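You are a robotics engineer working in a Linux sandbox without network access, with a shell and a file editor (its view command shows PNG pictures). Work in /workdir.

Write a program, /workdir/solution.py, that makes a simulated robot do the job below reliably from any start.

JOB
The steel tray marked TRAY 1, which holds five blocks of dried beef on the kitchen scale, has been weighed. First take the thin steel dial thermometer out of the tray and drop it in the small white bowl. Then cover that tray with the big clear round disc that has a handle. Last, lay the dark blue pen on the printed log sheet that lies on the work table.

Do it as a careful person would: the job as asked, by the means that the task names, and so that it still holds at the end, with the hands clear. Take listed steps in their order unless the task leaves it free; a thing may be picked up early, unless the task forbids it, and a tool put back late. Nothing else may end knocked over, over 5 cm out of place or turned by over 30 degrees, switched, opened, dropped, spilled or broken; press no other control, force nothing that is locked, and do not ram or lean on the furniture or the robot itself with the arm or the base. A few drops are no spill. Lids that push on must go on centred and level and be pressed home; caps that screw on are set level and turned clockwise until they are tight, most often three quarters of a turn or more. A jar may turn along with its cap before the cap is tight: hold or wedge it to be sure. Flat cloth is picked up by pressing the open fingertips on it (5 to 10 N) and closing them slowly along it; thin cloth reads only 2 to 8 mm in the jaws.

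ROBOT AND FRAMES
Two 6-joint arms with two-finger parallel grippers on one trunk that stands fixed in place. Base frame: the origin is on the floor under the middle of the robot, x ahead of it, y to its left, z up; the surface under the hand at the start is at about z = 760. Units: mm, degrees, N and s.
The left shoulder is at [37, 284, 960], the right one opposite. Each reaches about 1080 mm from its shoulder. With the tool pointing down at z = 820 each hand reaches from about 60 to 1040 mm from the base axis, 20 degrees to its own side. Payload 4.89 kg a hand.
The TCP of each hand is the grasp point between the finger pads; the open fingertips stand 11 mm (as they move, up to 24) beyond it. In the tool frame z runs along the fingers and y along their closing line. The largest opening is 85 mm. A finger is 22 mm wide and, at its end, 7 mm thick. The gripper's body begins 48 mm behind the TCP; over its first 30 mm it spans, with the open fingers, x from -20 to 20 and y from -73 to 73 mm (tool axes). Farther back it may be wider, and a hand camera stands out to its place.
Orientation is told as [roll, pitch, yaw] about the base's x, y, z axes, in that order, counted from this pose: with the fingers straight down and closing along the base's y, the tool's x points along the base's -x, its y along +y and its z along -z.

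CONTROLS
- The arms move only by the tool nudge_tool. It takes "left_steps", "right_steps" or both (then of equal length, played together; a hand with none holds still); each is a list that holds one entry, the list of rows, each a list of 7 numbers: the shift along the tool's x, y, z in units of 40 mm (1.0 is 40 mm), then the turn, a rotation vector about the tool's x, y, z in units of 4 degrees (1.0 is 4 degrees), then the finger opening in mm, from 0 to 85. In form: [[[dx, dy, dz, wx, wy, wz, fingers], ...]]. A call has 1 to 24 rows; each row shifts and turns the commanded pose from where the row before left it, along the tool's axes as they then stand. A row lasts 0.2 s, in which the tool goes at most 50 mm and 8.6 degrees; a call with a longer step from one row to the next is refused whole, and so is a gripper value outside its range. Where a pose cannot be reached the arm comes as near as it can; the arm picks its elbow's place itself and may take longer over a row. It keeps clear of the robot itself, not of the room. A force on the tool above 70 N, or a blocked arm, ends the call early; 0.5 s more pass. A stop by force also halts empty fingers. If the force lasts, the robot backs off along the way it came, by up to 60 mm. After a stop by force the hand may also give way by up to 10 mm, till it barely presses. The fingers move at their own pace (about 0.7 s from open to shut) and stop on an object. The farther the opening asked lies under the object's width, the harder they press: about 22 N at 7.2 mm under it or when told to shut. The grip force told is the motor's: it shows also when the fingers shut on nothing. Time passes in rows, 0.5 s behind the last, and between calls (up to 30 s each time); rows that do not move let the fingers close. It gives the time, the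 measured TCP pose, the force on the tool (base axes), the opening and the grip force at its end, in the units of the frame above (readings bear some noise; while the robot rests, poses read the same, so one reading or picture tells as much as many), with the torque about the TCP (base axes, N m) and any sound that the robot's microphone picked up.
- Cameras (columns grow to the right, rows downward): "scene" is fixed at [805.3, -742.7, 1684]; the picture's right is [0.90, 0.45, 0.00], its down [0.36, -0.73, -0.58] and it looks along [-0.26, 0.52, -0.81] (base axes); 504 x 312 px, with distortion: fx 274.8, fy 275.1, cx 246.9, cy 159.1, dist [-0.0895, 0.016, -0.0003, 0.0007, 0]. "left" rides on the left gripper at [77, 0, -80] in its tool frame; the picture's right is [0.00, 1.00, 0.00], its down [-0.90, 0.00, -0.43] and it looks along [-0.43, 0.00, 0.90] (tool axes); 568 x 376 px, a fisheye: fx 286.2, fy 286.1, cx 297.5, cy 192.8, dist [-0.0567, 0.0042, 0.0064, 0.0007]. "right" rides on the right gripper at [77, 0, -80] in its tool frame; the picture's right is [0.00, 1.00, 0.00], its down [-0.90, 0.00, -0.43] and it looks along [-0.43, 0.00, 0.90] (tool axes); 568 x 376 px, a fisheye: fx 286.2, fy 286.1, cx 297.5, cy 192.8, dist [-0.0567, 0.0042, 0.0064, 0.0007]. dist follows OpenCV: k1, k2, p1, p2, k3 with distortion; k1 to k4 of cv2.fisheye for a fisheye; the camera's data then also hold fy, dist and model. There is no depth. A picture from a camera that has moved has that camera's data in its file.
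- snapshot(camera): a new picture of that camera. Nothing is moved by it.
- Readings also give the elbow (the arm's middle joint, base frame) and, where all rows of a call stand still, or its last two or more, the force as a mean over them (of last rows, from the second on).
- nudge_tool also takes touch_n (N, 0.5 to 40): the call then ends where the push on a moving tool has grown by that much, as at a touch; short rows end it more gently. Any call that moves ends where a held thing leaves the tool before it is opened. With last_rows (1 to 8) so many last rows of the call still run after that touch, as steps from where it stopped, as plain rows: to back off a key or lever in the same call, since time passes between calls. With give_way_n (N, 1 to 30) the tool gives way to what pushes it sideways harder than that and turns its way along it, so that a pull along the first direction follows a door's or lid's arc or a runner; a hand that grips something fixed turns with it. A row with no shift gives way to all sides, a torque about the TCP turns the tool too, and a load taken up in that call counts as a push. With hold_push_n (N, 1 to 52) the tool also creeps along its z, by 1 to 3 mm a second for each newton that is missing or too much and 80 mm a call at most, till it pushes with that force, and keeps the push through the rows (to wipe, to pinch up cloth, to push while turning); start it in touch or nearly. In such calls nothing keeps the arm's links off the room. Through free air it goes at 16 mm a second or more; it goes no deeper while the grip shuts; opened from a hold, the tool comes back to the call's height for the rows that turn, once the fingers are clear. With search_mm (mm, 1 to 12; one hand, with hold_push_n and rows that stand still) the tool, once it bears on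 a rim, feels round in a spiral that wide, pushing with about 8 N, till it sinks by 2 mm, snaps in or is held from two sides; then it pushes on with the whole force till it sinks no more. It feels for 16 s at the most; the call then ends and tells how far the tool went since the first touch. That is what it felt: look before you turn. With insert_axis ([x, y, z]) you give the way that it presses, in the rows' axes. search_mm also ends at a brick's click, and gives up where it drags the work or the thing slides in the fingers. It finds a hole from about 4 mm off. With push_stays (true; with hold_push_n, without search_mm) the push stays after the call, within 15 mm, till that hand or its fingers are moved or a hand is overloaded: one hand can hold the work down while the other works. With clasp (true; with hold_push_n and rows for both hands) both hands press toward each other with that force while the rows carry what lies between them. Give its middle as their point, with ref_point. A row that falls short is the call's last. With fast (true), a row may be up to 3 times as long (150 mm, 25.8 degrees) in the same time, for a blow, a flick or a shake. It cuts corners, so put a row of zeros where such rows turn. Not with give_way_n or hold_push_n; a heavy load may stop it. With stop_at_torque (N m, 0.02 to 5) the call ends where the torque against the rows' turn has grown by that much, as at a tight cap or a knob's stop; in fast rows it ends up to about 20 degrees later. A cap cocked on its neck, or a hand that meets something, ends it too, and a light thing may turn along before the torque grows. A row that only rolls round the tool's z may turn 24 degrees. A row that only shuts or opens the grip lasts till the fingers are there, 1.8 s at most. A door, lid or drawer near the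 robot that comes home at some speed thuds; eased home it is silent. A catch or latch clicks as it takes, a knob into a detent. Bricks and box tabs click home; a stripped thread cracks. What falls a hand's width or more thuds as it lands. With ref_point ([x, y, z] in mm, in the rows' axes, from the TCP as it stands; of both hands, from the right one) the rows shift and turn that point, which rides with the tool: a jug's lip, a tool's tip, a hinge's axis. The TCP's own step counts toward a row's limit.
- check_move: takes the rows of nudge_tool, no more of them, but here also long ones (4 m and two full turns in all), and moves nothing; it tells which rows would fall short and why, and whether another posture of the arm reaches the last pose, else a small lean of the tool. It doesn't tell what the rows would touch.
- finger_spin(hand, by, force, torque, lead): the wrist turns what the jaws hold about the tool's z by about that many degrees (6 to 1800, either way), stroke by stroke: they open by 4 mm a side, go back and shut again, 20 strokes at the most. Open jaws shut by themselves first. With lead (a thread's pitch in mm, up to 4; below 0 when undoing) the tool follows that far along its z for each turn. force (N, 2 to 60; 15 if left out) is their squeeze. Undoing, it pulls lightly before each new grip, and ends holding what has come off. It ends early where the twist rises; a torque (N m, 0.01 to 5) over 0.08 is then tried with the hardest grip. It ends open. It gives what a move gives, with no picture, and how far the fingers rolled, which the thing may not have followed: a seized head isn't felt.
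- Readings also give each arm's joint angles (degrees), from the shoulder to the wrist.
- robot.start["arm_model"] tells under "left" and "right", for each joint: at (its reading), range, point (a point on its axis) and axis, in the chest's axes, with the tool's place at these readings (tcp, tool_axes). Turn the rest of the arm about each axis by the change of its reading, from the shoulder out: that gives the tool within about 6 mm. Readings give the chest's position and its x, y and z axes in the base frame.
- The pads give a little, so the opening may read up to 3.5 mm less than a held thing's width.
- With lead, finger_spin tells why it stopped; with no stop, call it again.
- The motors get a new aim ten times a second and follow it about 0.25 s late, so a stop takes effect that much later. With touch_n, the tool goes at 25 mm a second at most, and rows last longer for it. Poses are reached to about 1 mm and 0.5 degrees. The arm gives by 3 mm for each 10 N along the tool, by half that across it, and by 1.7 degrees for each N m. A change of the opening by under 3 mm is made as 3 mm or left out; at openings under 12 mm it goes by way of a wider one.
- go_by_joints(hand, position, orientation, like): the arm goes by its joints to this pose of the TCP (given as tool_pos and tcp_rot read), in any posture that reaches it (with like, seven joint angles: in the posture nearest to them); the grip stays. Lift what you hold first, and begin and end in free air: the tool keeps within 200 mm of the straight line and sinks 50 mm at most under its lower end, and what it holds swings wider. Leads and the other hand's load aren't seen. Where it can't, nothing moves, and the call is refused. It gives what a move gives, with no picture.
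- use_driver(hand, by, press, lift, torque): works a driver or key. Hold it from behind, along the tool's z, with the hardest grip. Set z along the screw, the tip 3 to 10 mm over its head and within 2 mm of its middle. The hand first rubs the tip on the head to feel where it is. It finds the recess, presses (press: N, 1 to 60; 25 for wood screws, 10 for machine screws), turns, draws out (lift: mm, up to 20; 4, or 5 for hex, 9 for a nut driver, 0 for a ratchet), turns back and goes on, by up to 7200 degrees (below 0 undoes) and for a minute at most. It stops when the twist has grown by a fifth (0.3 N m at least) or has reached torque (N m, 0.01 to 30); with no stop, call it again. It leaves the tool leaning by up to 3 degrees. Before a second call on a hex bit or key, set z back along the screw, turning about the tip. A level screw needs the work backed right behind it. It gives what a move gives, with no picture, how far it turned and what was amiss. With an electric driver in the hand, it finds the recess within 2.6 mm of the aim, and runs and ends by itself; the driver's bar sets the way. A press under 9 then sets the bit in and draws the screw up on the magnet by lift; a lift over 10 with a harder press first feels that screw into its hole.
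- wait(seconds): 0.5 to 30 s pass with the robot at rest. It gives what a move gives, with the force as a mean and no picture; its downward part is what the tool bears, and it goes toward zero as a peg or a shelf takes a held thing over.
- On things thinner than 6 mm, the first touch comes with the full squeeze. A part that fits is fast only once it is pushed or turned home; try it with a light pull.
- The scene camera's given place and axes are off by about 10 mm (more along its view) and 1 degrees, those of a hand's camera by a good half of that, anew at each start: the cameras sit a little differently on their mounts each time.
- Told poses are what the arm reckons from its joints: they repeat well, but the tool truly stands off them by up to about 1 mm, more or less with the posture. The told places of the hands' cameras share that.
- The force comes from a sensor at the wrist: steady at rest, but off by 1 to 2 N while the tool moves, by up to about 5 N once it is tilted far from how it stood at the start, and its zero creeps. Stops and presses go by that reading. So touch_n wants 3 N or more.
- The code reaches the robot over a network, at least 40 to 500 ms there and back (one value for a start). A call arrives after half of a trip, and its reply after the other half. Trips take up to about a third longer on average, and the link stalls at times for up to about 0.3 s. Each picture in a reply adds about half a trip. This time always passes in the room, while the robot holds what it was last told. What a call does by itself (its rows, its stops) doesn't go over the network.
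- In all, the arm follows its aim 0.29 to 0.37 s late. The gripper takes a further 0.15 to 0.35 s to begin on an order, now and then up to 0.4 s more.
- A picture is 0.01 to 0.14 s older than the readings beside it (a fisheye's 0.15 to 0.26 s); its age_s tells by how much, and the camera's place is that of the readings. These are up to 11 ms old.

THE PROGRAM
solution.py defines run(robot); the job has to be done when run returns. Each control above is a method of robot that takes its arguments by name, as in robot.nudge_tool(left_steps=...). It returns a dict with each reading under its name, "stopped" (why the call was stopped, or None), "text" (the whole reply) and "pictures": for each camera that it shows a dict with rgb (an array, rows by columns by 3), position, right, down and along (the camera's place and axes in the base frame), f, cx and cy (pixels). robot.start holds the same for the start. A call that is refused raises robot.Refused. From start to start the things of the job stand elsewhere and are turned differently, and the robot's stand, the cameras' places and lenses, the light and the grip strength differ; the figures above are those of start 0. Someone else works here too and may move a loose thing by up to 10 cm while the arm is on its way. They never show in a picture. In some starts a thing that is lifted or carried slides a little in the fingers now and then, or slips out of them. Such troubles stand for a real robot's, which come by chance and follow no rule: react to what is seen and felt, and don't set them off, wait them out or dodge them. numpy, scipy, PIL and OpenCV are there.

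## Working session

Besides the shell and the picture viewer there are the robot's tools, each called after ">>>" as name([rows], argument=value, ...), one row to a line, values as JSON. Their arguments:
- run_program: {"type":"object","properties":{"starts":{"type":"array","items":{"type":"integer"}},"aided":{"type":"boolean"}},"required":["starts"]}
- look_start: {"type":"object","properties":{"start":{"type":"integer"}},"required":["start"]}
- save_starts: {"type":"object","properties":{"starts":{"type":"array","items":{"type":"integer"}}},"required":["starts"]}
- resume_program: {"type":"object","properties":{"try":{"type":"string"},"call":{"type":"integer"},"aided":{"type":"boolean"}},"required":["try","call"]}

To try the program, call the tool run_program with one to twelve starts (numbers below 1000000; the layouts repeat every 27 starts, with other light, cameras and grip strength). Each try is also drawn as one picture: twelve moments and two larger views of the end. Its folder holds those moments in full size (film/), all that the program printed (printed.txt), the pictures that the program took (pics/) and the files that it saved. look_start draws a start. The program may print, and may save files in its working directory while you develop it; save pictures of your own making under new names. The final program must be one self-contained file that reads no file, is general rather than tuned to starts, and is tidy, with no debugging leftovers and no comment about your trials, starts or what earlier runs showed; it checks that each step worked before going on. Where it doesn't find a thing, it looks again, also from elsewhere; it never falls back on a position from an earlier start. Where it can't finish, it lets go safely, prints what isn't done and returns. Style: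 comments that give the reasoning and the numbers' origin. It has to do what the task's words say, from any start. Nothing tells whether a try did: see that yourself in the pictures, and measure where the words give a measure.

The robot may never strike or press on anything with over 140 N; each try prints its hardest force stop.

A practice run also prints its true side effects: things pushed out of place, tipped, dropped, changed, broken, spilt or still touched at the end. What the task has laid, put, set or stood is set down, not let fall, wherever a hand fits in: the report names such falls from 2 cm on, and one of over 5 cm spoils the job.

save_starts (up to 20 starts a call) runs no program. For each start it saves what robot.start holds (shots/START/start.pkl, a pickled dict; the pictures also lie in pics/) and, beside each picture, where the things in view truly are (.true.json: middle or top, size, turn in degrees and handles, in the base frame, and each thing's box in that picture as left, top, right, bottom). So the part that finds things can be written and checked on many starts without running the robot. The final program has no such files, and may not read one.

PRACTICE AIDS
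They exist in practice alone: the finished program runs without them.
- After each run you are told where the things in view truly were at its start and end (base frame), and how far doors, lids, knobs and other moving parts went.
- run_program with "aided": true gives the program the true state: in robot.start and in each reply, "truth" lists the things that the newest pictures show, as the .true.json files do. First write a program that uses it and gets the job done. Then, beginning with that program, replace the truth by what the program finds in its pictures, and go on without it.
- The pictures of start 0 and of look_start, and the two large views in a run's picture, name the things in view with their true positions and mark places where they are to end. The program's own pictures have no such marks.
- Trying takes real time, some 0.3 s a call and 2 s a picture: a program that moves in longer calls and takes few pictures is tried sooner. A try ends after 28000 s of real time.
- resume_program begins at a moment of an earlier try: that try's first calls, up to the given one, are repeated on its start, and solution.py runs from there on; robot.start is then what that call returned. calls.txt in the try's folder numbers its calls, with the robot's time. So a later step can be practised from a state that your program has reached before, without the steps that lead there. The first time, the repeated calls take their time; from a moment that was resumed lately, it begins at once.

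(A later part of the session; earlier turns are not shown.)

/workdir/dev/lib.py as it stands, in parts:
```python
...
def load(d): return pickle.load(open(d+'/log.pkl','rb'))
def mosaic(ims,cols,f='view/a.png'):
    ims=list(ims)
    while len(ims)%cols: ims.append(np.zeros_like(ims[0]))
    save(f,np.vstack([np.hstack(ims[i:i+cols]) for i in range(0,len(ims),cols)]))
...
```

```bash
cd /workdir && cat src/e_job.py
```

```text
# ---------------------------------------------------------------- the job

# A thing to pick up. Its agreement is about 0.9 (disc: 0.7) where it truly is; over `hint` a place
# is worth a close look, over `sure` it is believed. Close looks are taken from `distance`, with the
# hand turned by `across` to the thing and tipped by each of `leans`. `widths` bound a good grip.
Thing = namedtuple('Thing', 'name find hint sure distance across leans grips opening widths overviews')
THERMOMETER = Thing('thermometer', find_thermometer, 0.5, 0.68, 110, 90, (0, 25), thermometer_grips, 24, (2, 10),
                    [(850, -130, 0), (800, -280, 30), (720, -180, -20), (820, 60, 30)])
DISC = Thing('disc', find_disc, 0.35, 0.45, 150, 0, (0, 20), disc_grips, 34, (5, 11),
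             [(450, -220, -45), (560, -330, -20), (380, -120, -90), (660, -50, -30), (830, 80, 0)])
PEN = Thing('pen', find_pen, 0.7, 0.8, 130, 0, (0,), pen_grips, 24, (6, 15),
            [(600, 170, 0), (560, 20, -60), (680, 330, 0), (560, 330, 50), (650, -130, -30)])

# Overviews are given by the spot on the table that the hand points at from 340 mm, and its yaw.
# One shows about 400 by 1000 mm; the later ones of a list are for when the first shows nothing.
TRAY_OVERVIEWS = [(835, 80, 0), (835, 200, -20), (760, -20, -20), (700, 120, 0)]
BOWL_OVERVIEWS = [(790, -330, 0), (640, -320, 0), (890, -380, -30), (700, -150, 30)]
SHEET_OVERVIEWS = [(700, 320, 0), (620, 200, 0), (780, 400, 30)]

# The disc's stops: how far short of the tray's middle, how high over its rim. The tray's ends jut
# out beyond the scale, and a disc falling on one would tip the tray, so it comes in low along the
# middle, from in front of the scale. 24 mm leave room for a slide in the fingers. The counter juts
# out to the disc's far edge from 41 mm above the rim up, so the last stretch is lower still.
DISC_WAY = [(295, 24), (160, 24), (30, 24), (2, 14)]

# Out of the other arm's way, and high above the things at the table's ends.
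PARKED = {'left': (np.array([600.0, 300.0, 1050.0]), DOWN), 'right': (np.array([560.0, -600.0, 1100.0]), DOWN)}


class Job:
    def __init__(self, robot):
        self.left, self.right = Hand(robot, 'left'), Hand(robot, 'right')
        self.tray = self.bowl = self.sheet = self.cover = None  # poses; `cover` is the disc on the tray
        self.last_place = {}  # by name: where a thing was last seen or let go of

    # ------------------------------------------------------------ looking

    def survey(self, hand, name, find, enough, overviews, radius=300):
        for x, y, yaw in overviews:
            spot = np.array([x, y, TABLE_Z])
            pose, seen = find([hand.look_at(spot, yaw, 340)], spot, radius)
            if seen > enough:
                return pose
        raise Unfinished(f'the {name} was not found')

    def survey_tray(self):
        # The tray agrees by about 0.7; stretches of other edges by 0.3 at most.
        self.tray = self.survey(self.left, 'tray', find_tray, 0.45, TRAY_OVERVIEWS, 200)

    def survey_bowl(self):
        first = [] if self.bowl is None else [(*self.bowl[:2], 0)]
        self.bowl = self.survey(self.right, 'bowl', find_bowl, 0.65, first + BOWL_OVERVIEWS)

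    def possible(self, thing):
        """Where the thing can be, and the hand can safely go to look."""
        def test(poses):
            before_counter = own(poses[:, :3], self.tray)[:, 1] < TRAY_HALF[1] + 10
            from_rim = outside(poses[:, :3], self.tray, TRAY_HALF)
            if thing is PEN:
                return before_counter & (from_rim > -20)
            if thing is DISC:
                return before_counter & ((poses[:, 2] > TABLE_Z + BAR_Z) | (from_rim > 0))
            # The rim is a thin steel line too; beyond the bowl stand tall jars.
            stem = heading(poses[:, 3]) * np.cos(np.radians(poses[:, 4:5]))
            on_rim = [np.abs(outside(poses[:, :3] + x * stem, self.tray, TRAY_HALF) + 3) < 10 for x in (35, 95)]
            # What lies on the table is not seen through the tray, whose corners look like a dial.
            camera = self.right.view.place
            seen_at = camera + (poses[:, :3] - camera) * ((TRAY_Z - camera[2]) / (poses[:, 2:3] - camera[2]))
            in_sight = (poses[:, 2] > TRAY_FOOT_Z) | (outside(seen_at, self.tray, TRAY_HALF) > 0)
            return before_counter & in_sight & ~(on_rim[0] & on_rim[1] & (poses[:, 4] > STEEP)) & (poses[:, 1] > min(self.bowl[1], -350) - 30)
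        return test

    def look_closely(self, hand, thing, pose):
        """The thing's pose as seen from straight over it, or None. The search reaches 130 mm, a
        little more than someone may have moved it, and the hand follows until it is over it."""
        for _ in range(4):
            # A thermometer on the table may stand upright, so the hand stays as high as over the tray.
            target = np.r_[pose[:2], max(pose[2], TRAY_Z) if thing is THERMOMETER else pose[2]]
            views = [hand.look_at(target, pose[3] + thing.across, thing.distance, lean) for lean in thing.leans[::-1]]
            found, seen = thing.find(views[::-1], pose, 130, self.possible(thing))
            if seen < thing.hint:
                break
            if apart(found, pose) < 25 and abs(wrap(found[3] - pose[3], 180)) < 20:
                return found if seen > thing.sure else None
            pose = found
        return None

    def locate(self, hand, thing):
        last = self.last_place.get(thing.name)
        for x, y, yaw in ([] if last is None else [(*last[:2], hand.outward(last))]) + 2 * thing.overviews:
            spot = np.array([x, y, TABLE_Z])
            radius = 170 if thing is THERMOMETER else 320  # the stem shows only near the middle
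            pose, seen = thing.find([hand.look_at(spot, yaw, 340)], spot, radius, self.possible(thing))
            pose = self.look_closely(hand, thing, pose) if seen > thing.hint else None
            if pose is not None:
                return pose
        raise Unfinished(f'the {thing.name} was not found')

    # ------------------------------------------------------------ gripping

    def room(self, tools, opening):
        """The least distance between the hand at these poses and the things that stand about."""
        shape = hand_points(opening)
        points = np.concatenate([place + shape @ axes.T for place, axes in tools])
        scale = np.r_[placed((0, -SCALE_SHIFT, 0), self.tray), self.tray[3:]]
        solids = [(self.tray, TRAY_HALF, 10, TRAY_FOOT_Z, TRAY_Z), (scale, SCALE_HALF, 55, TABLE_Z, TRAY_FOOT_Z),
                  (self.bowl, (BOWL_R, BOWL_R), BOWL_R, TABLE_Z, BOWL_Z)]
        if self.cover is not None:
            solids.append((self.cover, (DISC_R, DISC_R), DISC_R, TRAY_Z, TRAY_Z + DISC_T + 1))
        gaps = [np.where(points[:, 2] > TABLE_Z + 0.5, np.inf, 0)]  # the fingertips may come near the table
        for pose, half, corner, foot, top in solids:
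            over = np.maximum(points[:, 2] - top, foot - points[:, 2])
            gaps.append(np.hypot(np.maximum(outside(points, pose, half, corner), 0), np.maximum(over, 0)))
        return float(np.min(gaps))

    def way_in(self, tool):
        """Poses on the way to a grip: straight down, then 60 mm along the fingers."""
        return ([backed(tool, back) for back in range(0, 60, 15)]
                + [shifted(backed(tool, 60), up * UP) for up in range(0, 100, 25)])

    def choose_grip(self, hand, thing, pose):
        grips = sorted(thing.grips(pose, hand.outward(pose) - pose[3]), key=lambda option: option[0])
        for _, grip in grips:
            way = self.way_in(tool_for(pose, grip))
            from_above = way[0][1][2, 2] < -0.5  # leaning by 60 degrees at most
            if from_above and all(map(hand.reaches, way)) and self.room(way, thing.opening) > 3:
                return grip
        raise Unfinished(f'the {thing.name} lies where the hand cannot grip it')

    def pick(self, hand, thing):
        """Shuts the fingers on the thing and gives the grip. It may be moved while the hand comes
        down; then the fingers touch something early or shut on nothing, and it is sought again."""
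        pose = None
        for _ in range(6):
            pose = self.locate(hand, thing) if pose is None else pose
            self.last_place[thing.name] = pose[:3]
            tool = tool_for(pose, self.choose_grip(hand, thing, pose))
            above = backed(tool, 60)
            hand.move(shifted(above, max(880 - above[0][2], 0) * UP), thing.opening)
            # 4 N is above the sensor's noise in motion, and less than tips the tray (7 N at its end).
            if (hand.move(above, step=20) and hand.move(backed(tool, 22), step=5, touch=4)
                    and hand.move(tool, step=2.5, touch=4)):
                hand.move(opening=0)
                grip = grip_on(pose, hand.tool)
                if thing.widths[0] < hand.width < thing.widths[1] and (thing is not DISC or self.on_middle(hand, pose)):
                    hand.taken_at = hand.tool
                    return grip
            print(f'The {thing.name} was not gripped well; looking again.')
            hand.release(thing.opening)
            pose = self.look_closely(hand, thing, pose)
        raise Unfinished(f'the {thing.name} could not be gripped')

    @staticmethod
    def on_middle(hand, disc):
        """Whether the disc is still where it was gripped for: held off its middle it would tip."""
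        found, seen = find_held_disc(hand.look(), disc)
        return seen > 0.15 and apart(found, disc) < 12

    def draw_out(self, hand, points, radius):
        """If the held thing, so thick round these points, lies under the edge of the tray, the bowl
        or the disc, pulls it out level by the shortest way."""
        low = points[points[:, 2] < TRAY_FOOT_Z]
        rounds = [(self.bowl, BOWL_R)] + ([] if self.cover is None else [(self.cover, DISC_R)])
        for distance, angle in itertools.product(range(0, 200, 5), range(0, 360, 20)):
            moved = low + distance * heading(angle)
            gaps = [outside(moved, self.tray, TRAY_HALF)] + [outside(moved, pose, r, r) for pose, r in rounds]
            if np.all(np.array(gaps) > radius + 3):
                break
        if distance:
            hand.carry(shifted(hand.tool, 5 * UP))
            hand.carry(shifted(hand.tool, distance * heading(angle)), step=8)

    # ------------------------------------------------------------ the thermometer

    def in_bowl(self, grip):
        """The tool pose for letting go. The hand keeps to the robot's side, away from jars and counter.

        The thermometer (122 mm) just fits across the bowl: with the dial 58 mm off the middle at the
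        rim's height and the stem sloping down by 15 degrees, both ends are 2 to 5 mm from the wall,
        and the fingers stay above the rim. For a far bowl the hand swings round and leans outward.
        With its camera on the side of the point, the dial goes to the far side and the stem rises.
        """
        outward = self.right.outward(self.bowl)
        upright = -bearing((-grip[1][2, 2], grip[1][1, 2]))  # undoes the grip's roll about the stem
        tools = []
        for swing, roll in ((0, 0), (-25, 12), (-45, 20), (-55, 30), (25, -12), (45, -20), (70, -30)):
            yaw = outward + swing
            if grip[1][0, 0] < 0.5:
                pose = np.r_[self.bowl[:3] - 58 * heading(yaw) - 2 * UP, yaw, 15, upright + roll]
            else:
                pose = np.r_[self.bowl[:3] + 52 * heading(yaw) + 2 * UP, yaw + 180, -10, upright - roll]
            tools.append(tool_for(pose, grip))
        for tool in tools:
            if self.right.reaches(tool) and self.right.reaches(self.over_rim(tool, grip)):
                return tool
        raise Unfinished('the bowl is out of reach')

    @staticmethod
    def over_rim(tool, grip):
        """The tool raised until the dial's lower edge and the stem are 15 mm over the bowl's rim."""
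        lowest = placed([(0, 0, 0), (STEM_END, 0, 0)], held_pose(tool, grip))[:, 2] - (DIAL_R, 0)
        return shifted(tool, max(BOWL_Z + 15 - lowest.min(), 0) * UP)

    def bowl_shift(self):
        """Looks at the bowl past the held thermometer; gives how far it is from where it was taken to be."""
        before = self.bowl
        found, seen = find_bowl([self.right.look()], before, 130)
        if seen > 0.6:
            self.bowl = found
            return apart(found, before)
        self.right.carry(shifted(self.right.tool, 60 * UP))
        self.survey_bowl()
        return np.inf

    def move_thermometer(self):
        hand = self.right
        grip = self.pick(hand, THERMOMETER)
        pose = held_pose(hand.tool, grip)
        self.draw_out(hand, placed([(x, 0, 0) for x in range(0, 121, 20)], pose), DIAL_R)
        hand.carry(self.over_rim(hand.tool, grip), step=10)
        for _ in range(5):
            # The thermometer swings round as the hand turns. So that it clears the counter, 150 mm
            # behind the tray's middle, the hand turns no farther out than that, and before it sinks.
            above = self.over_rim(self.in_bowl(grip), grip)
            for stop in (hand.tool, shifted(above, max(hand.tool[0][2] - above[0][2], 0) * UP)):
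                too_far = max(stop[0][0], held_pose(stop, grip)[0]) - self.tray[0] - 10
                hand.carry(shifted(stop, -max(too_far, 0) * heading(0)))
            hand.carry(above)
            if self.bowl_shift() > 12:
                continue
            tool = self.in_bowl(grip)
            hand.carry(shifted(tool, 25 * UP), step=8)
            hand.carry(tool, step=3, touch=3)
            if self.bowl_shift() < 6:
                hand.release(14)
                return
            hand.carry(self.over_rim(hand.tool, grip), step=10)
        raise Unfinished('the bowl does not stay in one place')

    def thermometer_in_bowl(self):
        """Looks into the bowl from two sides. The dial darkens a patch by 0.3 to 0.9; shading in
        the empty bowl by 0.12 at most."""
        for yaw in (0, 70):
            view = self.right.look_at(self.bowl, self.right.outward(self.bowl) + yaw, 130)
            found, seen = find_bowl([view], self.bowl, 130)
            if seen < 0.6:
                self.survey_bowl()
                continue
            self.bowl = found
            if dark_patch(view, found) > 0.2:
                return True
        return False

    # ------------------------------------------------------------ the disc

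    def over_tray(self, grip, yaw, short, height):
        """The tool pose that holds the disc level, so far short of the tray's middle and above its
        rim, turned as little from that yaw as the arm's reach allows."""
        middle = placed((0, -short, BAR_Z + height), self.tray)
        for extra in sorted(range(-90, 91, 10), key=abs):
            tool = tool_for(np.r_[middle, yaw + extra, 0, 0], grip)
            if self.left.reaches(tool):
                return tool
        raise Unfinished('the tray is out of reach')

    def level_disc(self, grip):
        """Looks how the disc hangs; if it has slid or is tilted, puts it level at the height
        meant for it. Gives the grip as it now is."""
        hand = self.left
        meant = held_pose(hand.tool, grip)
        found, seen = find_held_disc(hand.look(), meant)
        found = found if seen > 0.3 else meant
        grip = grip_on(found, hand.tool)
        if meant[2] - found[2] > 4 or np.abs(found[4:]).max() > 3:
            hand.carry(tool_for(np.r_[found[:2], meant[2], found[3], 0, 0], grip), step=8)
        return grip

    def move_disc(self):
        hand = self.left
        self.cover = None
        grip = self.pick(hand, DISC)
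        disc = held_pose(hand.tool, grip)
        # Turning the disc with the arm keeps the fingers leaning outward.
        yaw = disc[3] + hand.outward(self.tray) - hand.outward(disc)
        # The thermometer may stick up out of the bowl, to 100 mm from its middle and 60 mm over its rim.
        way = np.linspace(disc[:3], placed((0, -DISC_WAY[0][0], 0), self.tray), 30)
        high = min(apart(place, self.bowl) for place in way) < DISC_R + 100
        lift = max(TRAY_Z + (80 if high else DISC_WAY[0][1]) + BAR_Z - disc[2], 30)
        hand.carry(shifted(hand.tool, 15 * UP), step=5)
        hand.carry(shifted(hand.tool, (lift - 15) * UP), step=15)
        side, deep, _ = own(disc[:3], self.tray)
        if abs(side) > 60 or deep < -DISC_WAY[0][0]:
            grip = self.level_disc(grip)
            if high:
                hand.carry(self.over_tray(grip, yaw, DISC_WAY[0][0], 80))
            hand.carry(self.over_tray(grip, yaw, *DISC_WAY[0]))
            deep = -DISC_WAY[0][0]
        stops = [stop for stop in DISC_WAY[:-1] if stop[0] < -deep] + DISC_WAY[-1:]
        for _ in range(len(stops) + 3):
            grip = self.level_disc(grip)
            if hand.carry(self.over_tray(grip, yaw, *stops[0]), step=8, touch=4):
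                stops.pop(0)
            else:  # it has slid down and met the rim
                hand.carry(shifted(hand.tool, 12 * UP), step=5)
            if not stops:
                break
        else:
            raise Unfinished('the disc catches on something over the tray')
        # The disc weighs 5.5 N, so at 4 N less it rests on the rim. It should within 14 mm.
        if hand.carry(self.over_tray(grip, yaw, 2, -12), step=1.5, touch=4):
            raise Unfinished('the disc met no tray where it was seen')
        hand.release(DISC.opening)

    def disc_on_tray(self):
        """Whether the disc lies flat on the rim, within 15 mm of the tray's middle."""
        for yaw in (0, -35):
            view = self.left.look_at(self.tray, yaw, 260)
            tray, seen = find_tray([view], self.tray, 130)
            self.tray = tray if seen > 0.45 else self.tray
            disc, seen = find_disc([view], self.tray, 130, self.possible(DISC))
            if seen > DISC.sure:
                self.last_place[DISC.name] = disc[:3]
                if apart(disc, self.tray) < 15 and abs(disc[2] - BAR_Z - TRAY_Z) < 5:
                    self.cover = disc
                    return True
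        return False

    # ------------------------------------------------------------ the pen

    def on_sheet(self, grip):
        """The tool pose that lays the pen along the sheet, as near its middle as the hand has room
        beside the tray."""
        now = held_pose(self.left.tool, grip)[3]
        yaws = sorted(self.sheet[3] + np.array([0, 180]), key=lambda yaw: abs(wrap(yaw - now)))
        for across, along, yaw in itertools.product(range(0, 91, 10), (0, -20, 20), yaws):
            tool = tool_for(np.r_[placed((along, -across, PEN_R), self.sheet), yaw, 0, 0], grip)
            way = self.way_in(tool) + [shifted(tool, 20 * UP)]
            if all(map(self.left.reaches, way)) and self.room(way, PEN.opening) > 10:
                return tool
        raise Unfinished('the hand has no room over the sheet')

    def move_pen(self):
        hand = self.left
        if self.sheet is None:
            self.survey_sheet()
        grip = self.pick(hand, PEN)
        self.draw_out(hand, placed([(x, 0, 0) for x in (-PEN_HALF, 0, PEN_HALF)], held_pose(hand.tool, grip)), PEN_R)
        tool = self.on_sheet(grip)
        # The pen travels 18 mm over the table, round the scale and the disc: 270 mm in front of
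        # the tray's middle line both it and the hand pass them whichever way they are turned.
        hand.carry((np.r_[hand.tool[0][:2], tool[0][2] + 18], hand.tool[1]), step=8)
        above = shifted(tool, 18 * UP)
        if apart(hand.tool[0], tool[0]) > 120:
            for stop in (hand.tool, above):
                too_near = max(own(stop[0], self.tray)[1] + 270, 0)
                hand.carry(shifted(stop, -too_near * heading(self.tray[3] + 90)))
        hand.carry(above)
        # It ends 1 mm above where it was taken up, so that it does not press on the loose sheet.
        hand.carry(shifted(tool, UP), step=2, touch=3)
        hand.release(PEN.opening)

    def survey_sheet(self):
        # The sheet agrees by about 0.7, with the tray over it; other white things by 0.45 at most.
        first = [] if self.sheet is None else [(self.sheet[0] - 60, self.sheet[1], 0)]
        self.sheet = self.survey(self.left, 'log sheet', find_sheet, 0.55, first + SHEET_OVERVIEWS)

    def pen_on_sheet(self):
        """Whether both ends of the pen lie 10 mm or more inside the sheet's edges."""
        self.survey_sheet()
        pen, seen = find_pen([self.left.look()], self.sheet, 200, self.possible(PEN))
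        ends = placed([(-PEN_HALF, 0, 0), (PEN_HALF, 0, 0)], pen)
        return seen > PEN.sure and outside(ends, self.sheet, SHEET_HALF).max() < -10

    # ------------------------------------------------------------ all of it

    def until(self, done, move, hand, thing):
        """Makes a move until a look shows that it has worked, then parks the hand. Only the
        thermometer may get to its place by falling; the others are taken up again and set down."""
        for _ in range(6):
            try:
                move()
                fell = False
            except Slipped:
                print(f'The {thing.name} slipped out of the fingers.')
                fell = True
            self.last_place[thing.name] = hand.tool[0]
            hand.rise()
            if done() and (thing is THERMOMETER or not fell):
                hand.move(PARKED[hand.side])
                return
            print(f'The {thing.name} is not in its place; trying again.')
        raise Unfinished(f'the {thing.name} does not stay in its place')

    def drop_thermometer_in_bowl(self):
        self.survey_tray()
        self.tray = self.left.correct_aim(find_tray, self.tray)
        self.left.move(PARKED['left'])
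        self.survey_bowl()
        self.bowl = self.right.correct_aim(find_bowl, self.bowl)
        self.until(self.thermometer_in_bowl, self.move_thermometer, self.right, THERMOMETER)

    def cover_tray(self):
        self.until(self.disc_on_tray, self.move_disc, self.left, DISC)

    def lay_pen_on_sheet(self):
        self.until(self.pen_on_sheet, self.move_pen, self.left, PEN)

    def give_up(self):
        """Sets down what a hand still holds where it was taken up, and lifts both hands clear."""
        for hand in (self.left, self.right):
            if hand.taken_at:
                height = max(hand.tool[0][2] - hand.taken_at[0][2], 15)
                hand.move(shifted(hand.taken_at, height * UP), step=25)
                hand.move(hand.taken_at, step=2.5, touch=4)
                hand.release(hand.width + 20)
            hand.rise()


def run(robot):
    job = Job(robot)
    steps = [('thermometer into the bowl', job.drop_thermometer_in_bowl),
             ('disc onto the tray', job.cover_tray),
             ('pen onto the log sheet', job.lay_pen_on_sheet)]
    try:
        while steps:
            steps[0][1]()
            print(f'Done: {steps.pop(0)[0]}.')
    except (Unfinished, robot.Refused) as reason:
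        print(f'Stopped, because {reason}. Not done: {", ".join(name for name, _ in steps)}.')
        job.give_up()
```

```bash
cd /workdir && cat dev/wrap.py dev/sum.py dev/lib.py dev/ed.py dev/t_steep.py; ls runs; python dev/sum.py 011
```

```text
# ================= development wrapper (not part of the final program)
import pickle as _pickle, time as _time, traceback as _tb
_run = run
_LOG = []; _TXT = []; _TRUTH = {}
_NAMES = {'find_tray': 'steel tray', 'find_bowl': 'small bowl', 'find_sheet': 'batch log sheet', 'find_pen': 'ballpoint pen',
          'find_thermometer': 'dial thermometer', 'find_disc': 'clear baffle disc', 'find_held_disc': 'clear baffle disc'}
def _say(*a): _TXT.append(' '.join(str(x) for x in a))
def _wrapf(name):
    f = globals()[name]
    def g(*a, **k):
        t = _time.time(); p, s = f(*a, **k); T = _TRUTH.get(_NAMES[name]); x = ''
        if T:
            c = placed({'find_thermometer': (58, 0, 0), 'find_disc': (0, 0, -13), 'find_held_disc': (0, 0, -13), 'find_tray': (0, 0, -11), 'find_bowl': (0, 0, -34)}.get(name, (0, 0, 0)), p)
            x = 'err %s true yaw %s tilt %s' % ((c - T['centre']).round(0), T.get('yaw'), T.get('tilt'))
        _LOG[-1].setdefault('found', []).append((name, p, s)); _LOG[-1]['tag'] = _LOG[-1]['tag'] or name[5:]
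        _say('  #%d' % (len(_LOG) - 1), name, p.round(0), 'seen %.2f' % s, x, '%.1fs' % (_time.time() - t)); return p, s
    globals()[name] = g
_RAW = {'left': find_tray, 'right': find_bowl}
for _n in _NAMES: _wrapf(_n)
THERMOMETER = THERMOMETER._replace(find=find_thermometer); DISC = DISC._replace(find=find_disc); PEN = PEN._replace(find=find_pen)
_dp = dark_patch
def dark_patch(*a):
    r = _dp(*a); _say('  dark_patch %.2f' % r); return r
_tm = true_mount
def true_mount(*a):
    r = _tm(*a); _say('  mount %.2f' % r[1], (r[0][0] - a[1][0]).round(1)); return r
_ca = Hand.correct_aim
def _c(self, find, pose):
    m = self.mount[1]; p = _ca(self, _RAW[self.side], pose); _LOG[-1]['tag'] = 'tray' if self.side == 'left' else 'bowl'; T = _TRUTH.get('steel tray' if self.side == 'left' else 'small bowl')
    _say('  aim', Rotation.from_matrix(self.mount[1] @ m.T).as_rotvec(degrees=True).round(2), 'left', (p[:2] - T['centre'][:2]).round(1) if T else ''); return p
Hand.correct_aim = _c
_print = print
def print(*a): _say('>>', *a); _print(*a)
_move = Hand.move
def _m(self, tool=None, opening=None, step=40.0, touch=None):
    r = _move(self, tool, opening, step, touch); R = self.reading; y, l = yaw_and_lean(self.tool[1])
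    _say('%5.1f' % R['time'], self.side[0], self.tool[0].round(0), 'yaw %.0f lean %.0f' % (y, np.linalg.norm(l)), 'w', R[self.side + '_grip_width'], 'F', np.round(R[self.side + '_contact_force'], 0),
         'el %.0f' % R[self.side + '_joint angles'][3], '' if r else 'NOT THERE %s %s' % ((tool or self.tool)[0].round(0), (R['stopped'] or '')[:90]))
    return r
Hand.move = _m
class _Proxy:
    def __init__(s, r):
        s.r = r; s.start = r.start; s.Refused = r.Refused; s.st = r.start; s.n = 0; s.note(r.start)
        for c in ('left', 'right'): s.keep(c, r.start, 'start')
    def note(s, r):
        for t in r.get('truth') or []:
            o = _TRUTH.get(t['name'])
            if o and t['name'] in ('steel tray', 'small bowl', 'batch log sheet', 'kitchen scale') and np.linalg.norm(np.subtract(o['centre'], t['centre'])) > 1.5: _say('  MOVED', t['name'], o['centre'], t['centre'])
            _TRUTH[t['name']] = t
    def keep(s, c, r, tag):
        _LOG.append(dict(tag=tag, cam=c, pic=r['pictures'][c], truth=dict(_TRUTH), st={k: v for k, v in s.st.items() if k not in ('pictures', 'truth', 'arm_model')}))
    def nudge_tool(s, **k):
        s.n += 1; k = _HOOK(s, k) or k
        r = s.r.nudge_tool(**k); s.st = r; s.note(r); return r
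    def snapshot(s, camera):
        r = s.r.snapshot(camera=camera); s.note(r); s.keep(camera, r, ''); return r
def _HOOK(s, k): return None
def run(robot):
    np.set_printoptions(suppress=True, linewidth=200)
    try: _run(_Proxy(robot))
    except Exception: _say(_tb.format_exc()); _print(_tb.format_exc()[-600:])
    finally:
        _pickle.dump(_LOG, open('log.pkl', 'wb')); open('trace.txt', 'w').write('\n'.join(_TXT) + '\n')
import sys,glob,re
for d in sorted(sum([glob.glob('runs/'+g+'*') for g in sys.argv[1].split(',')],[])):
    L=open(d+'/trace.txt').read().splitlines(); o=[]
    for l in L:
        m=re.match(r'\s+#(\d+) find_(\w+) .*seen (\S+) (err \[([^\]]*)\])?',l)
        if m: o.append('%s%s%s'%({'thermometer':'th','held_disc':'hd'}.get(m[2],m[2]),m[3][1:],'(%s)'%','.join(str(int(float(x))) for x in m[5].split()) if m[5] and max(abs(float(x)) for x in m[5].split())>4 else ''))
        elif 'dark_patch' in l: o.append('dark'+l.split()[-1])
        elif '  aim' in l: o.append(re.sub(r'\s+',' ',l))
        elif 'INJECT' in l: o.append('INJECT')
        elif 'mount' in l: o.append('m'+l.split()[1])
        elif 'NOT THERE' in l: o.append('<touch z%s>'%re.search(r'\[([^\]]*)\]',l)[1].split()[2] if 'force on the tool changed' in l else '<<'+l[:170]+'>>')
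        elif 'MOVED' in l: o.append('{'+l.strip()+'}')
        elif l.startswith('>>'): o.append('|' if 'Done' in l else '**'+l[3:]+'**')
        elif 'Error' in l: o.append(l)
    print(d[5:],' '.join(o))
import sys,glob,pickle,os,time,json
import numpy as np
np.set_printoptions(suppress=True,linewidth=170,precision=2)
for f in sorted(glob.glob('/workdir/src/*.py')): exec(compile(open(f).read(),f,'exec'))
def tool_of(st,h): return np.array(st[h+'_tool_pos'],float),turn(*st[h+'_tcp_rot'][::-1])@DOWN
def told_mount(pic,tool): return (np.array(pic['position'])-tool[0])@tool[1], Rotation.from_matrix(tool[1].T@np.array([pic['right'],pic['down'],pic['along']]).T).as_matrix()
def save(f,rgb): cv2.imwrite(f,np.ascontiguousarray(rgb[...,::-1]))
def load(d): return pickle.load(open(d+'/log.pkl','rb'))
def mosaic(ims,cols,f='view/a.png'):
    ims=list(ims)
    while len(ims)%cols: ims.append(np.zeros_like(ims[0]))
    save(f,np.vstack([np.hstack(ims[i:i+cols]) for i in range(0,len(ims),cols)]))
def views(tags,runs='00[345]*'):
    """(run, entry, View) for logged pictures"""
    cf='/workdir/dev/mcache.pkl'; MC=pickle.load(open(cf,'rb')) if os.path.exists(cf) else {}
    for d in sorted(glob.glob('/workdir/runs/'+runs)):
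        if not os.path.exists(d+'/log.pkl'): continue
        L=load(d)
        for e in L:
            if e['tag'] not in tags.split(','): continue
            h=e['cam']
            if (d,h) not in MC:
                es=[x for x in L if x['cam']==h][:2]
                MC[d,h]=true_mount([(x['pic'],x['st'][h+'_grip_width']) for x in es],told_mount(es[0]['pic'],tool_of(es[0]['st'],h)))[0]
                pickle.dump(MC,open(cf,'wb'))
            yield os.path.basename(d),e,View(e['pic'],tool_of(e['st'],h),MC[d,h],e['st'][h+'_grip_width'])
def tpose(e,name,z=None,dyaw=0):
    t=e['truth'][name]; c=np.array(t['centre'],float)
    return np.array([c[0],c[1],c[2] if z is None else z,t.get('yaw',0)+dyaw,0,0])
def ortho(view,e,pose,half,px=1.0,cue=None,rng=None):
    xs=np.arange(round(2*half[0]/px))*px-half[0]; ys=np.arange(round(2*half[1]/px))*px-half[1]
    P=placed(np.stack([*np.meshgrid(xs,ys),np.zeros((len(ys),len(xs)))],-1),pose)
    if cue is None: return cv2.remap(np.asarray(e['pic']['rgb']),view.project(P),None,cv2.INTER_LINEAR)
    v=view.sample(cue,P); m=np.nanmedian(v)
    return np.repeat(np.nan_to_num(np.clip((v-m)/rng*128+128,0,255)).astype(np.uint8)[...,None],3,2)
def sub(f,a,b):
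    f='/workdir/'+f; s=open(f).read(); assert s.count(a)==1,(f,a,s.count(a)); open(f,'w').write(s.replace(a,b))
def between(f,a,b,new):
    f='/workdir/'+f; s=open(f).read(); assert s.count(a)==1,(f,a,s.count(a)); i=s.index(a); j=s.index(b,i+1); open(f,'w').write(s[:i]+new+s[j:])
exec(open('dev/lib.py').read())
def poss(e,v):
    j=Job.__new__(Job); j.right=Hand.__new__(Hand); j.right.view=v; j.tray=tpose(e,'steel tray',817); j.bowl=tpose(e,'small bowl',828); return j.possible(THERMOMETER)
for d in sys.argv[1].split(','):
    V=[(e,v) for r,e,v in views('thermometer',d) if e['cam']=='right']
    out=[]
    for e,v in V:
        T=e['truth']['dial thermometer']; c=np.array(T['centre']); mid=v.tool[0]+v.tool[1][:,2]*(v.tool[0][2]-760)/-v.tool[1][2,2]
        t=time.time(); p,s=find_steep_thermometer([v],mid,170,poss(e,v)); err=np.linalg.norm(placed((58,0,0),p)-c)
        out.append('%s%s%.2f%s'%('S' if T['tilt']==180 else 'L','o' if v.tool[0][2]>1000 else 'c',s,'' if err<7 else '!%d'%err+('' if apart(mid,c)<170 else 'x')))
    print(d,' '.join(out),'%.1fs'%(time.time()-t))
003_start0
004_start1
005_start2
005_start3
005_start5
005_start7
005_start8
005_start9
006_start4
007_start10
007_start13
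007_start16
007_start18
007_start26
007_start4
008_start10
008_start18
009_start11
009_start12
009_start14
009_start6
010_start11
010_start12
010_start14
010_start6
011_start15
011_start17
011_start19
011_start6
011_start15 m0.82 tray.71  aim [-0.29 0.45 0. ] left [-1.3 -0.4] m0.88 bowl.97  aim [-0.01 0.23 -0. ] left [-1.2 -0.2] th.82 th.80 INJECT **The thermometer slipped out of the fingers.** bowl.87 dark0.11 bowl.93 dark0.13 **The thermometer is not in its place; trying again.** th.88 th.02 bowl.97 bowl.92 bowl.85 dark0.31 | disc.84 disc.89 hd.63 hd.43 hd.64 hd.55 INJECT **The disc slipped out of the fingers.** tray.68 disc.37(44,10,3) tray.72 disc.35(48,4,-8) **The disc is not in its place; trying again.** disc.79 disc.82 hd.54 hd.52 hd.57 hd.56 <touch z854.> tray.70 disc.81 | sheet.73 pen.97 pen.94 sheet.72 pen.97 |
011_start17 m0.86 tray.70  aim [-0.1 0.42 -0. ] left [-1.1 -0.4] m0.89 bowl.98  aim [ 0.07 0.17 -0. ] left [ 1. -0.5] th.78 th.84 INJECT **The thermometer slipped out of the fingers.** bowl.90 dark0.10 bowl.94 dark0.09 **The thermometer is not in its place; trying again.** th.59(42,5,-53) th.44(-52,-36,-2) th.55(43,0,-53) th.34(-3,-10,-2) th.43(-36,-21,-53) th.78 th.94(-6,2,5) th.44(17,-59,-2) th.56(-231,323,-2) th.47(-205,300,1) th.65(44,-1,-53) th.44(-52,-39,-2) th.48(-104,115,-2) th.82 th.88 bowl.92 bowl.89 bowl.89 dark0.28 | disc.93 disc.91 hd.43 hd.31 hd.26 hd.39 INJECT **The disc slipped out of the fingers.** tray.70 disc.84 tray.74 disc.84 **The disc is not in its place; trying again.** disc.85 disc.79 hd.40 hd.42 hd.42 <touch z854.> tray.69 disc.72 | sheet.74 pen.91 pen.95 sheet.73 pen.93(2,-19,0) |
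011_start19 m0.82 tray.70  aim [0. 0. 0.] left [-1.1 -0.7] m0.78 bowl.96  aim [ 0.34 0.46 -0. ] left [-1.8 -2. ] th.81 th.88 INJECT **The thermometer slipped out of the fingers.** bowl.87 dark0.13 bowl.92 dark0.13 **The thermometer is not in its place; trying again.** th.88 th.98 th.76(2,-5,2) bowl.95 bowl.93 bowl.85 dark0.23 | disc.78 disc.95 hd.36 hd.36 hd.29 hd.28 INJECT **The disc slipped out of the fingers.** tray.66 disc.44(28,-6,10) tray.70 disc.45(15,13,-7) **The disc is not in its place; trying again.** disc.71 disc.78 hd.28 hd.29 hd.28 <touch z853.> tray.63 disc.63 | sheet.76 pen.93 pen.97 sheet.75 pen.92 |
011_start6 m0.77 tray.72(-5,-5,0)  aim [-0.43 -0.42 -0. ] left [-2.1 -0.8] m0.85 bowl.99  aim [-0.51 -0.22 0. ] left [-2.2 -0.8] th.84 th.91 INJECT **The thermometer slipped out of the fingers.** bowl.93 dark0.08 bowl.96 dark0.09 **The thermometer is not in its place; trying again.** th.65(-57,129,-2) th.45(-49,131,-6) th.58(-56,132,-2) th.68 th.66(-5,2,3) th.40(27,6,-1) th.50(75,-27,-53) th.74(-308,75,2) th.52(-309,74,2) th.56(-57,137,-2) th.45(-50,129,-2) th.55(-56,132,-2) th.61 th.72 bowl.96 bowl.95 bowl.91 dark0.24 | disc.67 disc.91 hd.68 hd.51 hd.42 hd.52 INJECT **The disc slipped out of the fingers.** tray.66 disc.50(15,17,1) tray.65 disc.35(33,12,-3) **The disc is not in its place; trying again.** disc.51(-8,4,0) disc.79 disc.69 hd.59 hd.64 hd.60 <touch z856.> tray.68 disc.74 | sheet.79 pen.96 pen.92 sheet.76 pen.94 |
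```

```bash
cd /workdir && cut -c1-200 runs/011_start6/trace.txt | head -90
```

```text
  2.4 l [ 750.  117. 1087.] yaw 0 lean 16 w 85.2 F [ 0.  0. -0.] el 71 
  mount 0.77 [ 9.2 -1.8 -1.9]
  #2 find_tray [892.  78. 817. -96.   0.   0.] seen 0.72 err [-5. -5.  0.] true yaw -96.0 tilt 0 1.0s
  9.0 l [ 749.  137. 1063.] yaw -108 lean 32 w 85.2 F [ 1. -0. -1.] el 90 
  aim [-0.43 -0.42 -0.  ] left [-2.1 -0.8]
 16.5 l [ 600.  299. 1049.] yaw -0 lean 0 w 85.2 F [ 0.  0. -0.] el 96 
 18.2 r [ 743. -336. 1097.] yaw 0 lean 8 w 85.2 F [-1. -0. -0.] el 74 
  mount 0.85 [ 3.4 10.7  3.4]
  #4 find_bowl [ 864. -291.  828.    0.    0.    0.] seen 0.99 err [-4. -3.  0.] true yaw -171.0 tilt 0 0.1s
 23.7 r [ 748. -310. 1093.] yaw 94 lean 24 w 85.2 F [-1. -0.  0.] el 89 
  aim [-0.51 -0.22  0.  ] left [-2.2 -0.8]
 28.6 r [ 741. -170. 1081.] yaw -0 lean 20 w 85.2 F [-2. -1.  0.] el 81 
  #6 find_thermometer [ 898. -185.  819.   94.    0.    0.] seen 0.84 err [-1.  0.  0.] true yaw 4.0 tilt 90 7.4s
 36.1 r [ 851. -188.  918.] yaw 4 lean 25 w 85.2 F [-1. -1.  1.] el 78 
 38.5 r [ 897. -186.  929.] yaw 4 lean 0 w 85.2 F [-0. -0. -1.] el 31 
  #8 find_thermometer [ 897. -185.  819.   94.    0.    0.] seen 0.91 err [-2.  1.  0.] true yaw 4.0 tilt 90 4.8s
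 44.3 r [ 879. -187.  907.] yaw 3 lean 12 w 23.5 F [-1. -1.  0.] el 59 
 45.6 r [ 878. -186.  906.] yaw 3 lean 12 w 23.5 F [-2. -1. -0.] el 59 
 48.3 r [ 886. -186.  869.] yaw 4 lean 12 w 23.5 F [-1.  0.  1.] el 58 
 51.3 r [ 891. -186.  847.] yaw 3 lean 12 w 23.5 F [-1. -0.  0.] el 59 
 53.0 r [ 891. -186.  847.] yaw 3 lean 12 w 7.2 F [-0.  0.  0.] el 59 
PLAN {'thermometer': [np.float64(32.46209883997565)], 'disc': [np.float64(616.5914548298183)]}
 54.7 r [ 890. -186.  877.] yaw 3 lean 12 w 7.2 F [-1. -1. -0.] el 58 
INJECT drop thermometer
 56.4 r [ 890. -186.  877.] yaw 3 lean 12 w 13.9 F [-1. -1. -0.] el 58 
 57.7 r [ 890. -186.  877.] yaw 3 lean 12 w 13.9 F [-1. -0.  0.] el 57 
>> The thermometer slipped out of the fingers.
 59.2 r [ 890. -186.  926.] yaw 3 lean 12 w 14.4 F [-1.  0.  0.] el 54 
 61.1 r [ 866. -289.  958.] yaw 9 lean 0 w 85.2 F [ 0. -0.  0.] el 49 
  #9 find_bowl [ 868. -288.  828.    0.    0.    0.] seen 0.93 err [0. 0. 0.] true yaw -171.0 tilt 0 0.0s
  dark_patch 0.08
 65.0 r [ 868. -288.  958.] yaw 79 lean 0 w 85.2 F [-1.  0. -1.] el 47 
  #10 find_bowl [ 867. -288.  828.    0.    0.    0.] seen 0.96 err [-1.  0.  0.] true yaw -171.0 tilt 0 0.0s
  dark_patch 0.09
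>> The thermometer is not in its place; trying again.
 69.4 r [ 757. -223. 1071.] yaw 16 lean 24 w 85.2 F [-2. -0.  0.] el 86 
  #11 find_thermometer [780. -81. 819. 354.   0.   0.] seen 0.65 err [-57. 129.  -2.] true yaw 1.0 tilt 180 6.5s
 77.9 r [ 776. -128.  919.] yaw 84 lean 25 w 85.2 F [-2.  0. -1.] el 77 
 80.4 r [779. -80. 930.] yaw 84 lean 0 w 85.2 F [-1. -1. -0.] el 58 
  #13 find_thermometer [789. -75. 805. -10. -10.   0.] seen 0.45 err [-49. 131.  -6.] true yaw 1.0 tilt 180 5.9s
 88.7 r [ 742. -170. 1079.] yaw 0 lean 20 w 85.2 F [-1. -1. -0.] el 81 
  #14 find_thermometer [896. -90. 819. 173.   0.   0.] seen 0.58 err [-56. 132.  -2.] true yaw 1.0 tilt 180 4.9s
 98.4 r [ 890. -136.  919.] yaw 83 lean 25 w 85.2 F [-2. -0.  0.] el 49 
101.0 r [889. -94. 929.] yaw 82 lean 4 w 85.2 F [-1. -0.  0.] el 29 
  #16 find_thermometer [ 895. -209.  766.  256.  -84.    0.] seen 0.68 err [-2.  0.  3.] true yaw 1.0 tilt 180 2.7s
108.6 r [ 850. -198.  917.] yaw -14 lean 25 w 85.2 F [-1. -0.  0.] el 76 
111.0 r [ 894. -209.  927.] yaw -15 lean 0 w 85.2 F [-1. -0.  0.] el 35 
  #18 find_thermometer [ 890. -212.  766.  288.  -88.    0.] seen 0.66 err [-5.  2.  3.] true yaw 1.0 tilt 180 3.4s
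117.7 r [ 846. -226.  916.] yaw 17 lean 25 w 85.2 F [-2. -0.  1.] el 82 
120.1 r [ 889. -212.  927.] yaw 18 lean 0 w 85.2 F [-1. -1. -0.] el 38 
  #20 find_thermometer [ 954. -204.  772.  189.  -56.    0.] seen 0.40 err [27.  6. -1.] true yaw 1.0 tilt 180 3.9s
126.6 r [ 753. -288. 1097.] yaw 30 lean 8 w 85.2 F [-1.  0.  0.] el 71 
  #21 find_thermometer [ 946. -190.  774.  294.    6.    0.] seen 0.50 err [ 75. -27. -53.] true yaw 1.0 tilt 180 5.0s
135.1 r [ 720. -180. 1100.] yaw -20 lean 0 w 85.2 F [-1.  0.  0.] el 62 
  #22 find_thermometer [ 586. -141.  765.   70.  -89.    0.] seen 0.74 err [-308.   75.    2.] true yaw 1.0 tilt 180 6.1s
143.7 r [ 542. -125.  917.] yaw -20 lean 25 w 85.2 F [-1. -1.  1.] el 118 
146.4 r [ 586. -141.  927.] yaw -20 lean 0 w 85.2 F [-1.  0. -0.] el 100 
  #24 find_thermometer [ 586. -142.  765.   70.  -89.    0.] seen 0.52 err [-309.   74.    2.] true yaw 1.0 tilt 180 4.1s
154.1 r [ 741.   10. 1087.] yaw 30 lean 16 w 85.2 F [-1. -0.  0.] el 59 
  #25 find_thermometer [780. -72. 819. 355.   0.   0.] seen 0.56 err [-57. 137.  -2.] true yaw 1.0 tilt 180 4.8s
162.7 r [ 774. -118.  918.] yaw 85 lean 25 w 85.2 F [-1.  0.  0.] el 76 
165.1 r [780. -72. 930.] yaw 85 lean 0 w 85.2 F [-1. -0. -0.] el 57 
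  #27 find_thermometer [787. -79. 819. 354.   0.   0.] seen 0.45 err [-50. 129.  -2.] true yaw 1.0 tilt 180 3.9s
173.1 r [ 742. -170. 1080.] yaw 0 lean 20 w 85.2 F [-2. -1.  1.] el 81 
  #28 find_thermometer [896. -90. 819. 173.   0.   0.] seen 0.55 err [-56. 132.  -2.] true yaw 1.0 tilt 180 4.9s
182.7 r [ 891. -137.  918.] yaw 83 lean 25 w 85.2 F [-2.  0.  0.] el 48 
185.1 r [889. -93. 930.] yaw 83 lean 4 w 85.2 F [-1. -0.  0.] el 29 
  #30 find_thermometer [ 894. -211.  767.  251.  -87.    0.] seen 0.61 err [-2.  1.  4.] true yaw 1.0 tilt 180 3.4s
193.2 r [ 850. -195.  917.] yaw -19 lean 25 w 85.2 F [-1. -1.  1.] el 75 
195.6 r [ 894. -212.  926.] yaw -20 lean 0 w 85.2 F [-1. -1.  0.] el 35 
  #32 find_thermometer [ 890. -213.  765.   70.  -89.    0.] seen 0.72 err [-4.  3.  2.] true yaw 1.0 tilt 180 3.6s
206.7 r [ 868. -162.  913.] yaw 116 lean 46 w 24.5 F [ 0. -0.  1.] el 49 
208.0 r [ 868. -162.  913.] yaw 116 lean 46 w 24.5 F [ 0. -0.  1.] el 49 
210.8 r [ 880. -187.  887.] yaw 116 lean 46 w 24.5 F [ 0. -1.  2.] el 51 
213.7 r [ 887. -202.  871.] yaw 116 lean 46 w 24.5 F [ 0. -0.  2.] el 52 
215.4 r [ 887. -202.  871.] yaw 116 lean 46 w 3.1 F [ 0. -0.  2.] el 52 
216.8 r [ 887. -202.  876.] yaw 116 lean 46 w 3.1 F [ 0. -0.  1.] el 52 
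218.3 r [ 894. -189.  876.] yaw 116 lean 46 w 3.1 F [-0. -1.  1.] el 47 
221.3 r [ 894. -189.  964.] yaw 116 lean 46 w 3.1 F [ 0. -1.  0.] el 42 
222.6 r [ 894. -189.  964.] yaw 116 lean 46 w 3.1 F [ 0. -1.  0.] el 42 
228.4 r [ 804. -297.  964.] yaw 9 lean 35 w 3.1 F [-2. -0.  1.] el 98 
230.3 r [ 818. -296.  886.] yaw 9 lean 35 w 3.1 F [-2. -0.  1.] el 98 
  #33 find_bowl [ 867. -288.  828.    0.    0.    0.] seen 0.96 err [-1.  0.  0.] true yaw -171.0 tilt 0 0.0s
232.2 r [ 818. -297.  883.] yaw 9 lean 35 w 3.1 F [-2. -1.  2.] el 98 
235.1 r [ 818. -296.  859.] yaw 9 lean 35 w 3.1 F [-2. -0.  2.] el 99 
  #34 find_bowl [ 867. -289.  828.    0.    0.    0.] seen 0.95 err [-1. -1.  0.] true yaw -171.0 tilt 0 0.0s
237.4 r [ 818. -296.  859.] yaw 9 lean 35 w 13.9 F [-2. -0.  1.] el 99 
239.6 r [ 789. -300.  900.] yaw 9 lean 35 w 13.9 F [-2. -1.  1.] el 103 
240.9 r [ 789. -300.  925.] yaw 9 lean 35 w 13.9 F [-1. -1.  1.] el 102 
243.2 r [ 867. -289.  957.] yaw 9 lean 0 w 85.2 F [-0. -0.  1.] el 48 
```

```bash
cd /workdir && cat > dev/t1.py <<'E'
exec(open('dev/lib.py').read())
ims=[]
for d,ids in (('011_start6',(11,16,18,20,21,22)),('011_start17',(11,17,19,21,23,25))):
    L=load('runs/'+d)
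    for i in ids:
        im=np.array(L[i]['pic']['rgb']).copy(); cv2.putText(im,'%s #%d'%(d[4:],i),(5,20),0,0.6,(255,255,0),2); ims.append(im)
mosaic(ims,3)
E
python dev/t1.py; grep -n find_therm runs/011_start17/trace.txt | cut -c1-160
```

```text
13:  #6 find_thermometer [ 850. -137.  819.   94.    0.    0.] seen 0.78 err [ 1. -1.  0.] true yaw 4.0 tilt 90 6.9s
16:  #8 find_thermometer [ 849. -137.  819.   94.    0.    0.] seen 0.84 err [ 0. -1.  0.] true yaw 4.0 tilt 90 4.8s
37:  #11 find_thermometer [ 829. -179.  774.    9.    6.    0.] seen 0.59 err [ 42.   5. -53.] true yaw 6.0 tilt 180 7.2s
40:  #13 find_thermometer [ 847. -192.  819.  199.    0.    0.] seen 0.44 err [-52. -36.  -2.] true yaw 6.0 tilt 180 6.6s
42:  #14 find_thermometer [ 830. -174.  774.   -1.    6.    0.] seen 0.55 err [ 43.  -0. -53.] true yaw 6.0 tilt 180 4.2s
45:  #16 find_thermometer [ 859. -130.  819.  252.    0.    0.] seen 0.34 err [ -3. -10.  -2.] true yaw 6.0 tilt 180 3.7s
47:  #17 find_thermometer [ 861. -174.  774.  202.    6.    0.] seen 0.43 err [-36. -21. -53.] true yaw 6.0 tilt 180 4.9s
49:  #18 find_thermometer [ 843. -174.  765.   70.  -89.    0.] seen 0.78 err [-1.  1.  2.] true yaw 6.0 tilt 180 6.2s
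52:  #20 find_thermometer [ 840. -174.  768.  149.  -88.    0.] seen 0.94 err [-6.  2.  5.] true yaw 6.0 tilt 180 3.3s
55:  #22 find_thermometer [ 833. -183.  819.  299.    0.    0.] seen 0.44 err [ 17. -59.  -2.] true yaw 6.0 tilt 180 4.7s
57:  #23 find_thermometer [658. 111. 819. 140.   0.   0.] seen 0.56 err [-231.  323.   -2.] true yaw 6.0 tilt 180 4.0s
60:  #25 find_thermometer [648. 145. 769. 248. -67.   0.] seen 0.47 err [-205.  300.    1.] true yaw 6.0 tilt 180 4.0s
62:  #26 find_thermometer [ 830. -175.  774.  359.    6.    0.] seen 0.65 err [ 44.  -1. -53.] true yaw 6.0 tilt 180 4.9s
65:  #28 find_thermometer [ 847. -194.  819.  200.    0.    0.] seen 0.44 err [-52. -39.  -2.] true yaw 6.0 tilt 180 5.9s
67:  #29 find_thermometer [ 750. -117.  819.  100.    0.    0.] seen 0.48 err [-104.  115.   -2.] true yaw 6.0 tilt 180 5.4s
69:  #30 find_thermometer [ 847. -174.  765.   70.  -89.    0.] seen 0.82 err [3. 1. 2.] true yaw 6.0 tilt 180 5.4s
72:  #32 find_thermometer [ 841. -175.  765.   71.  -89.    0.] seen 0.88 err [-3.  1.  2.] true yaw 6.0 tilt 180 3.6s
```

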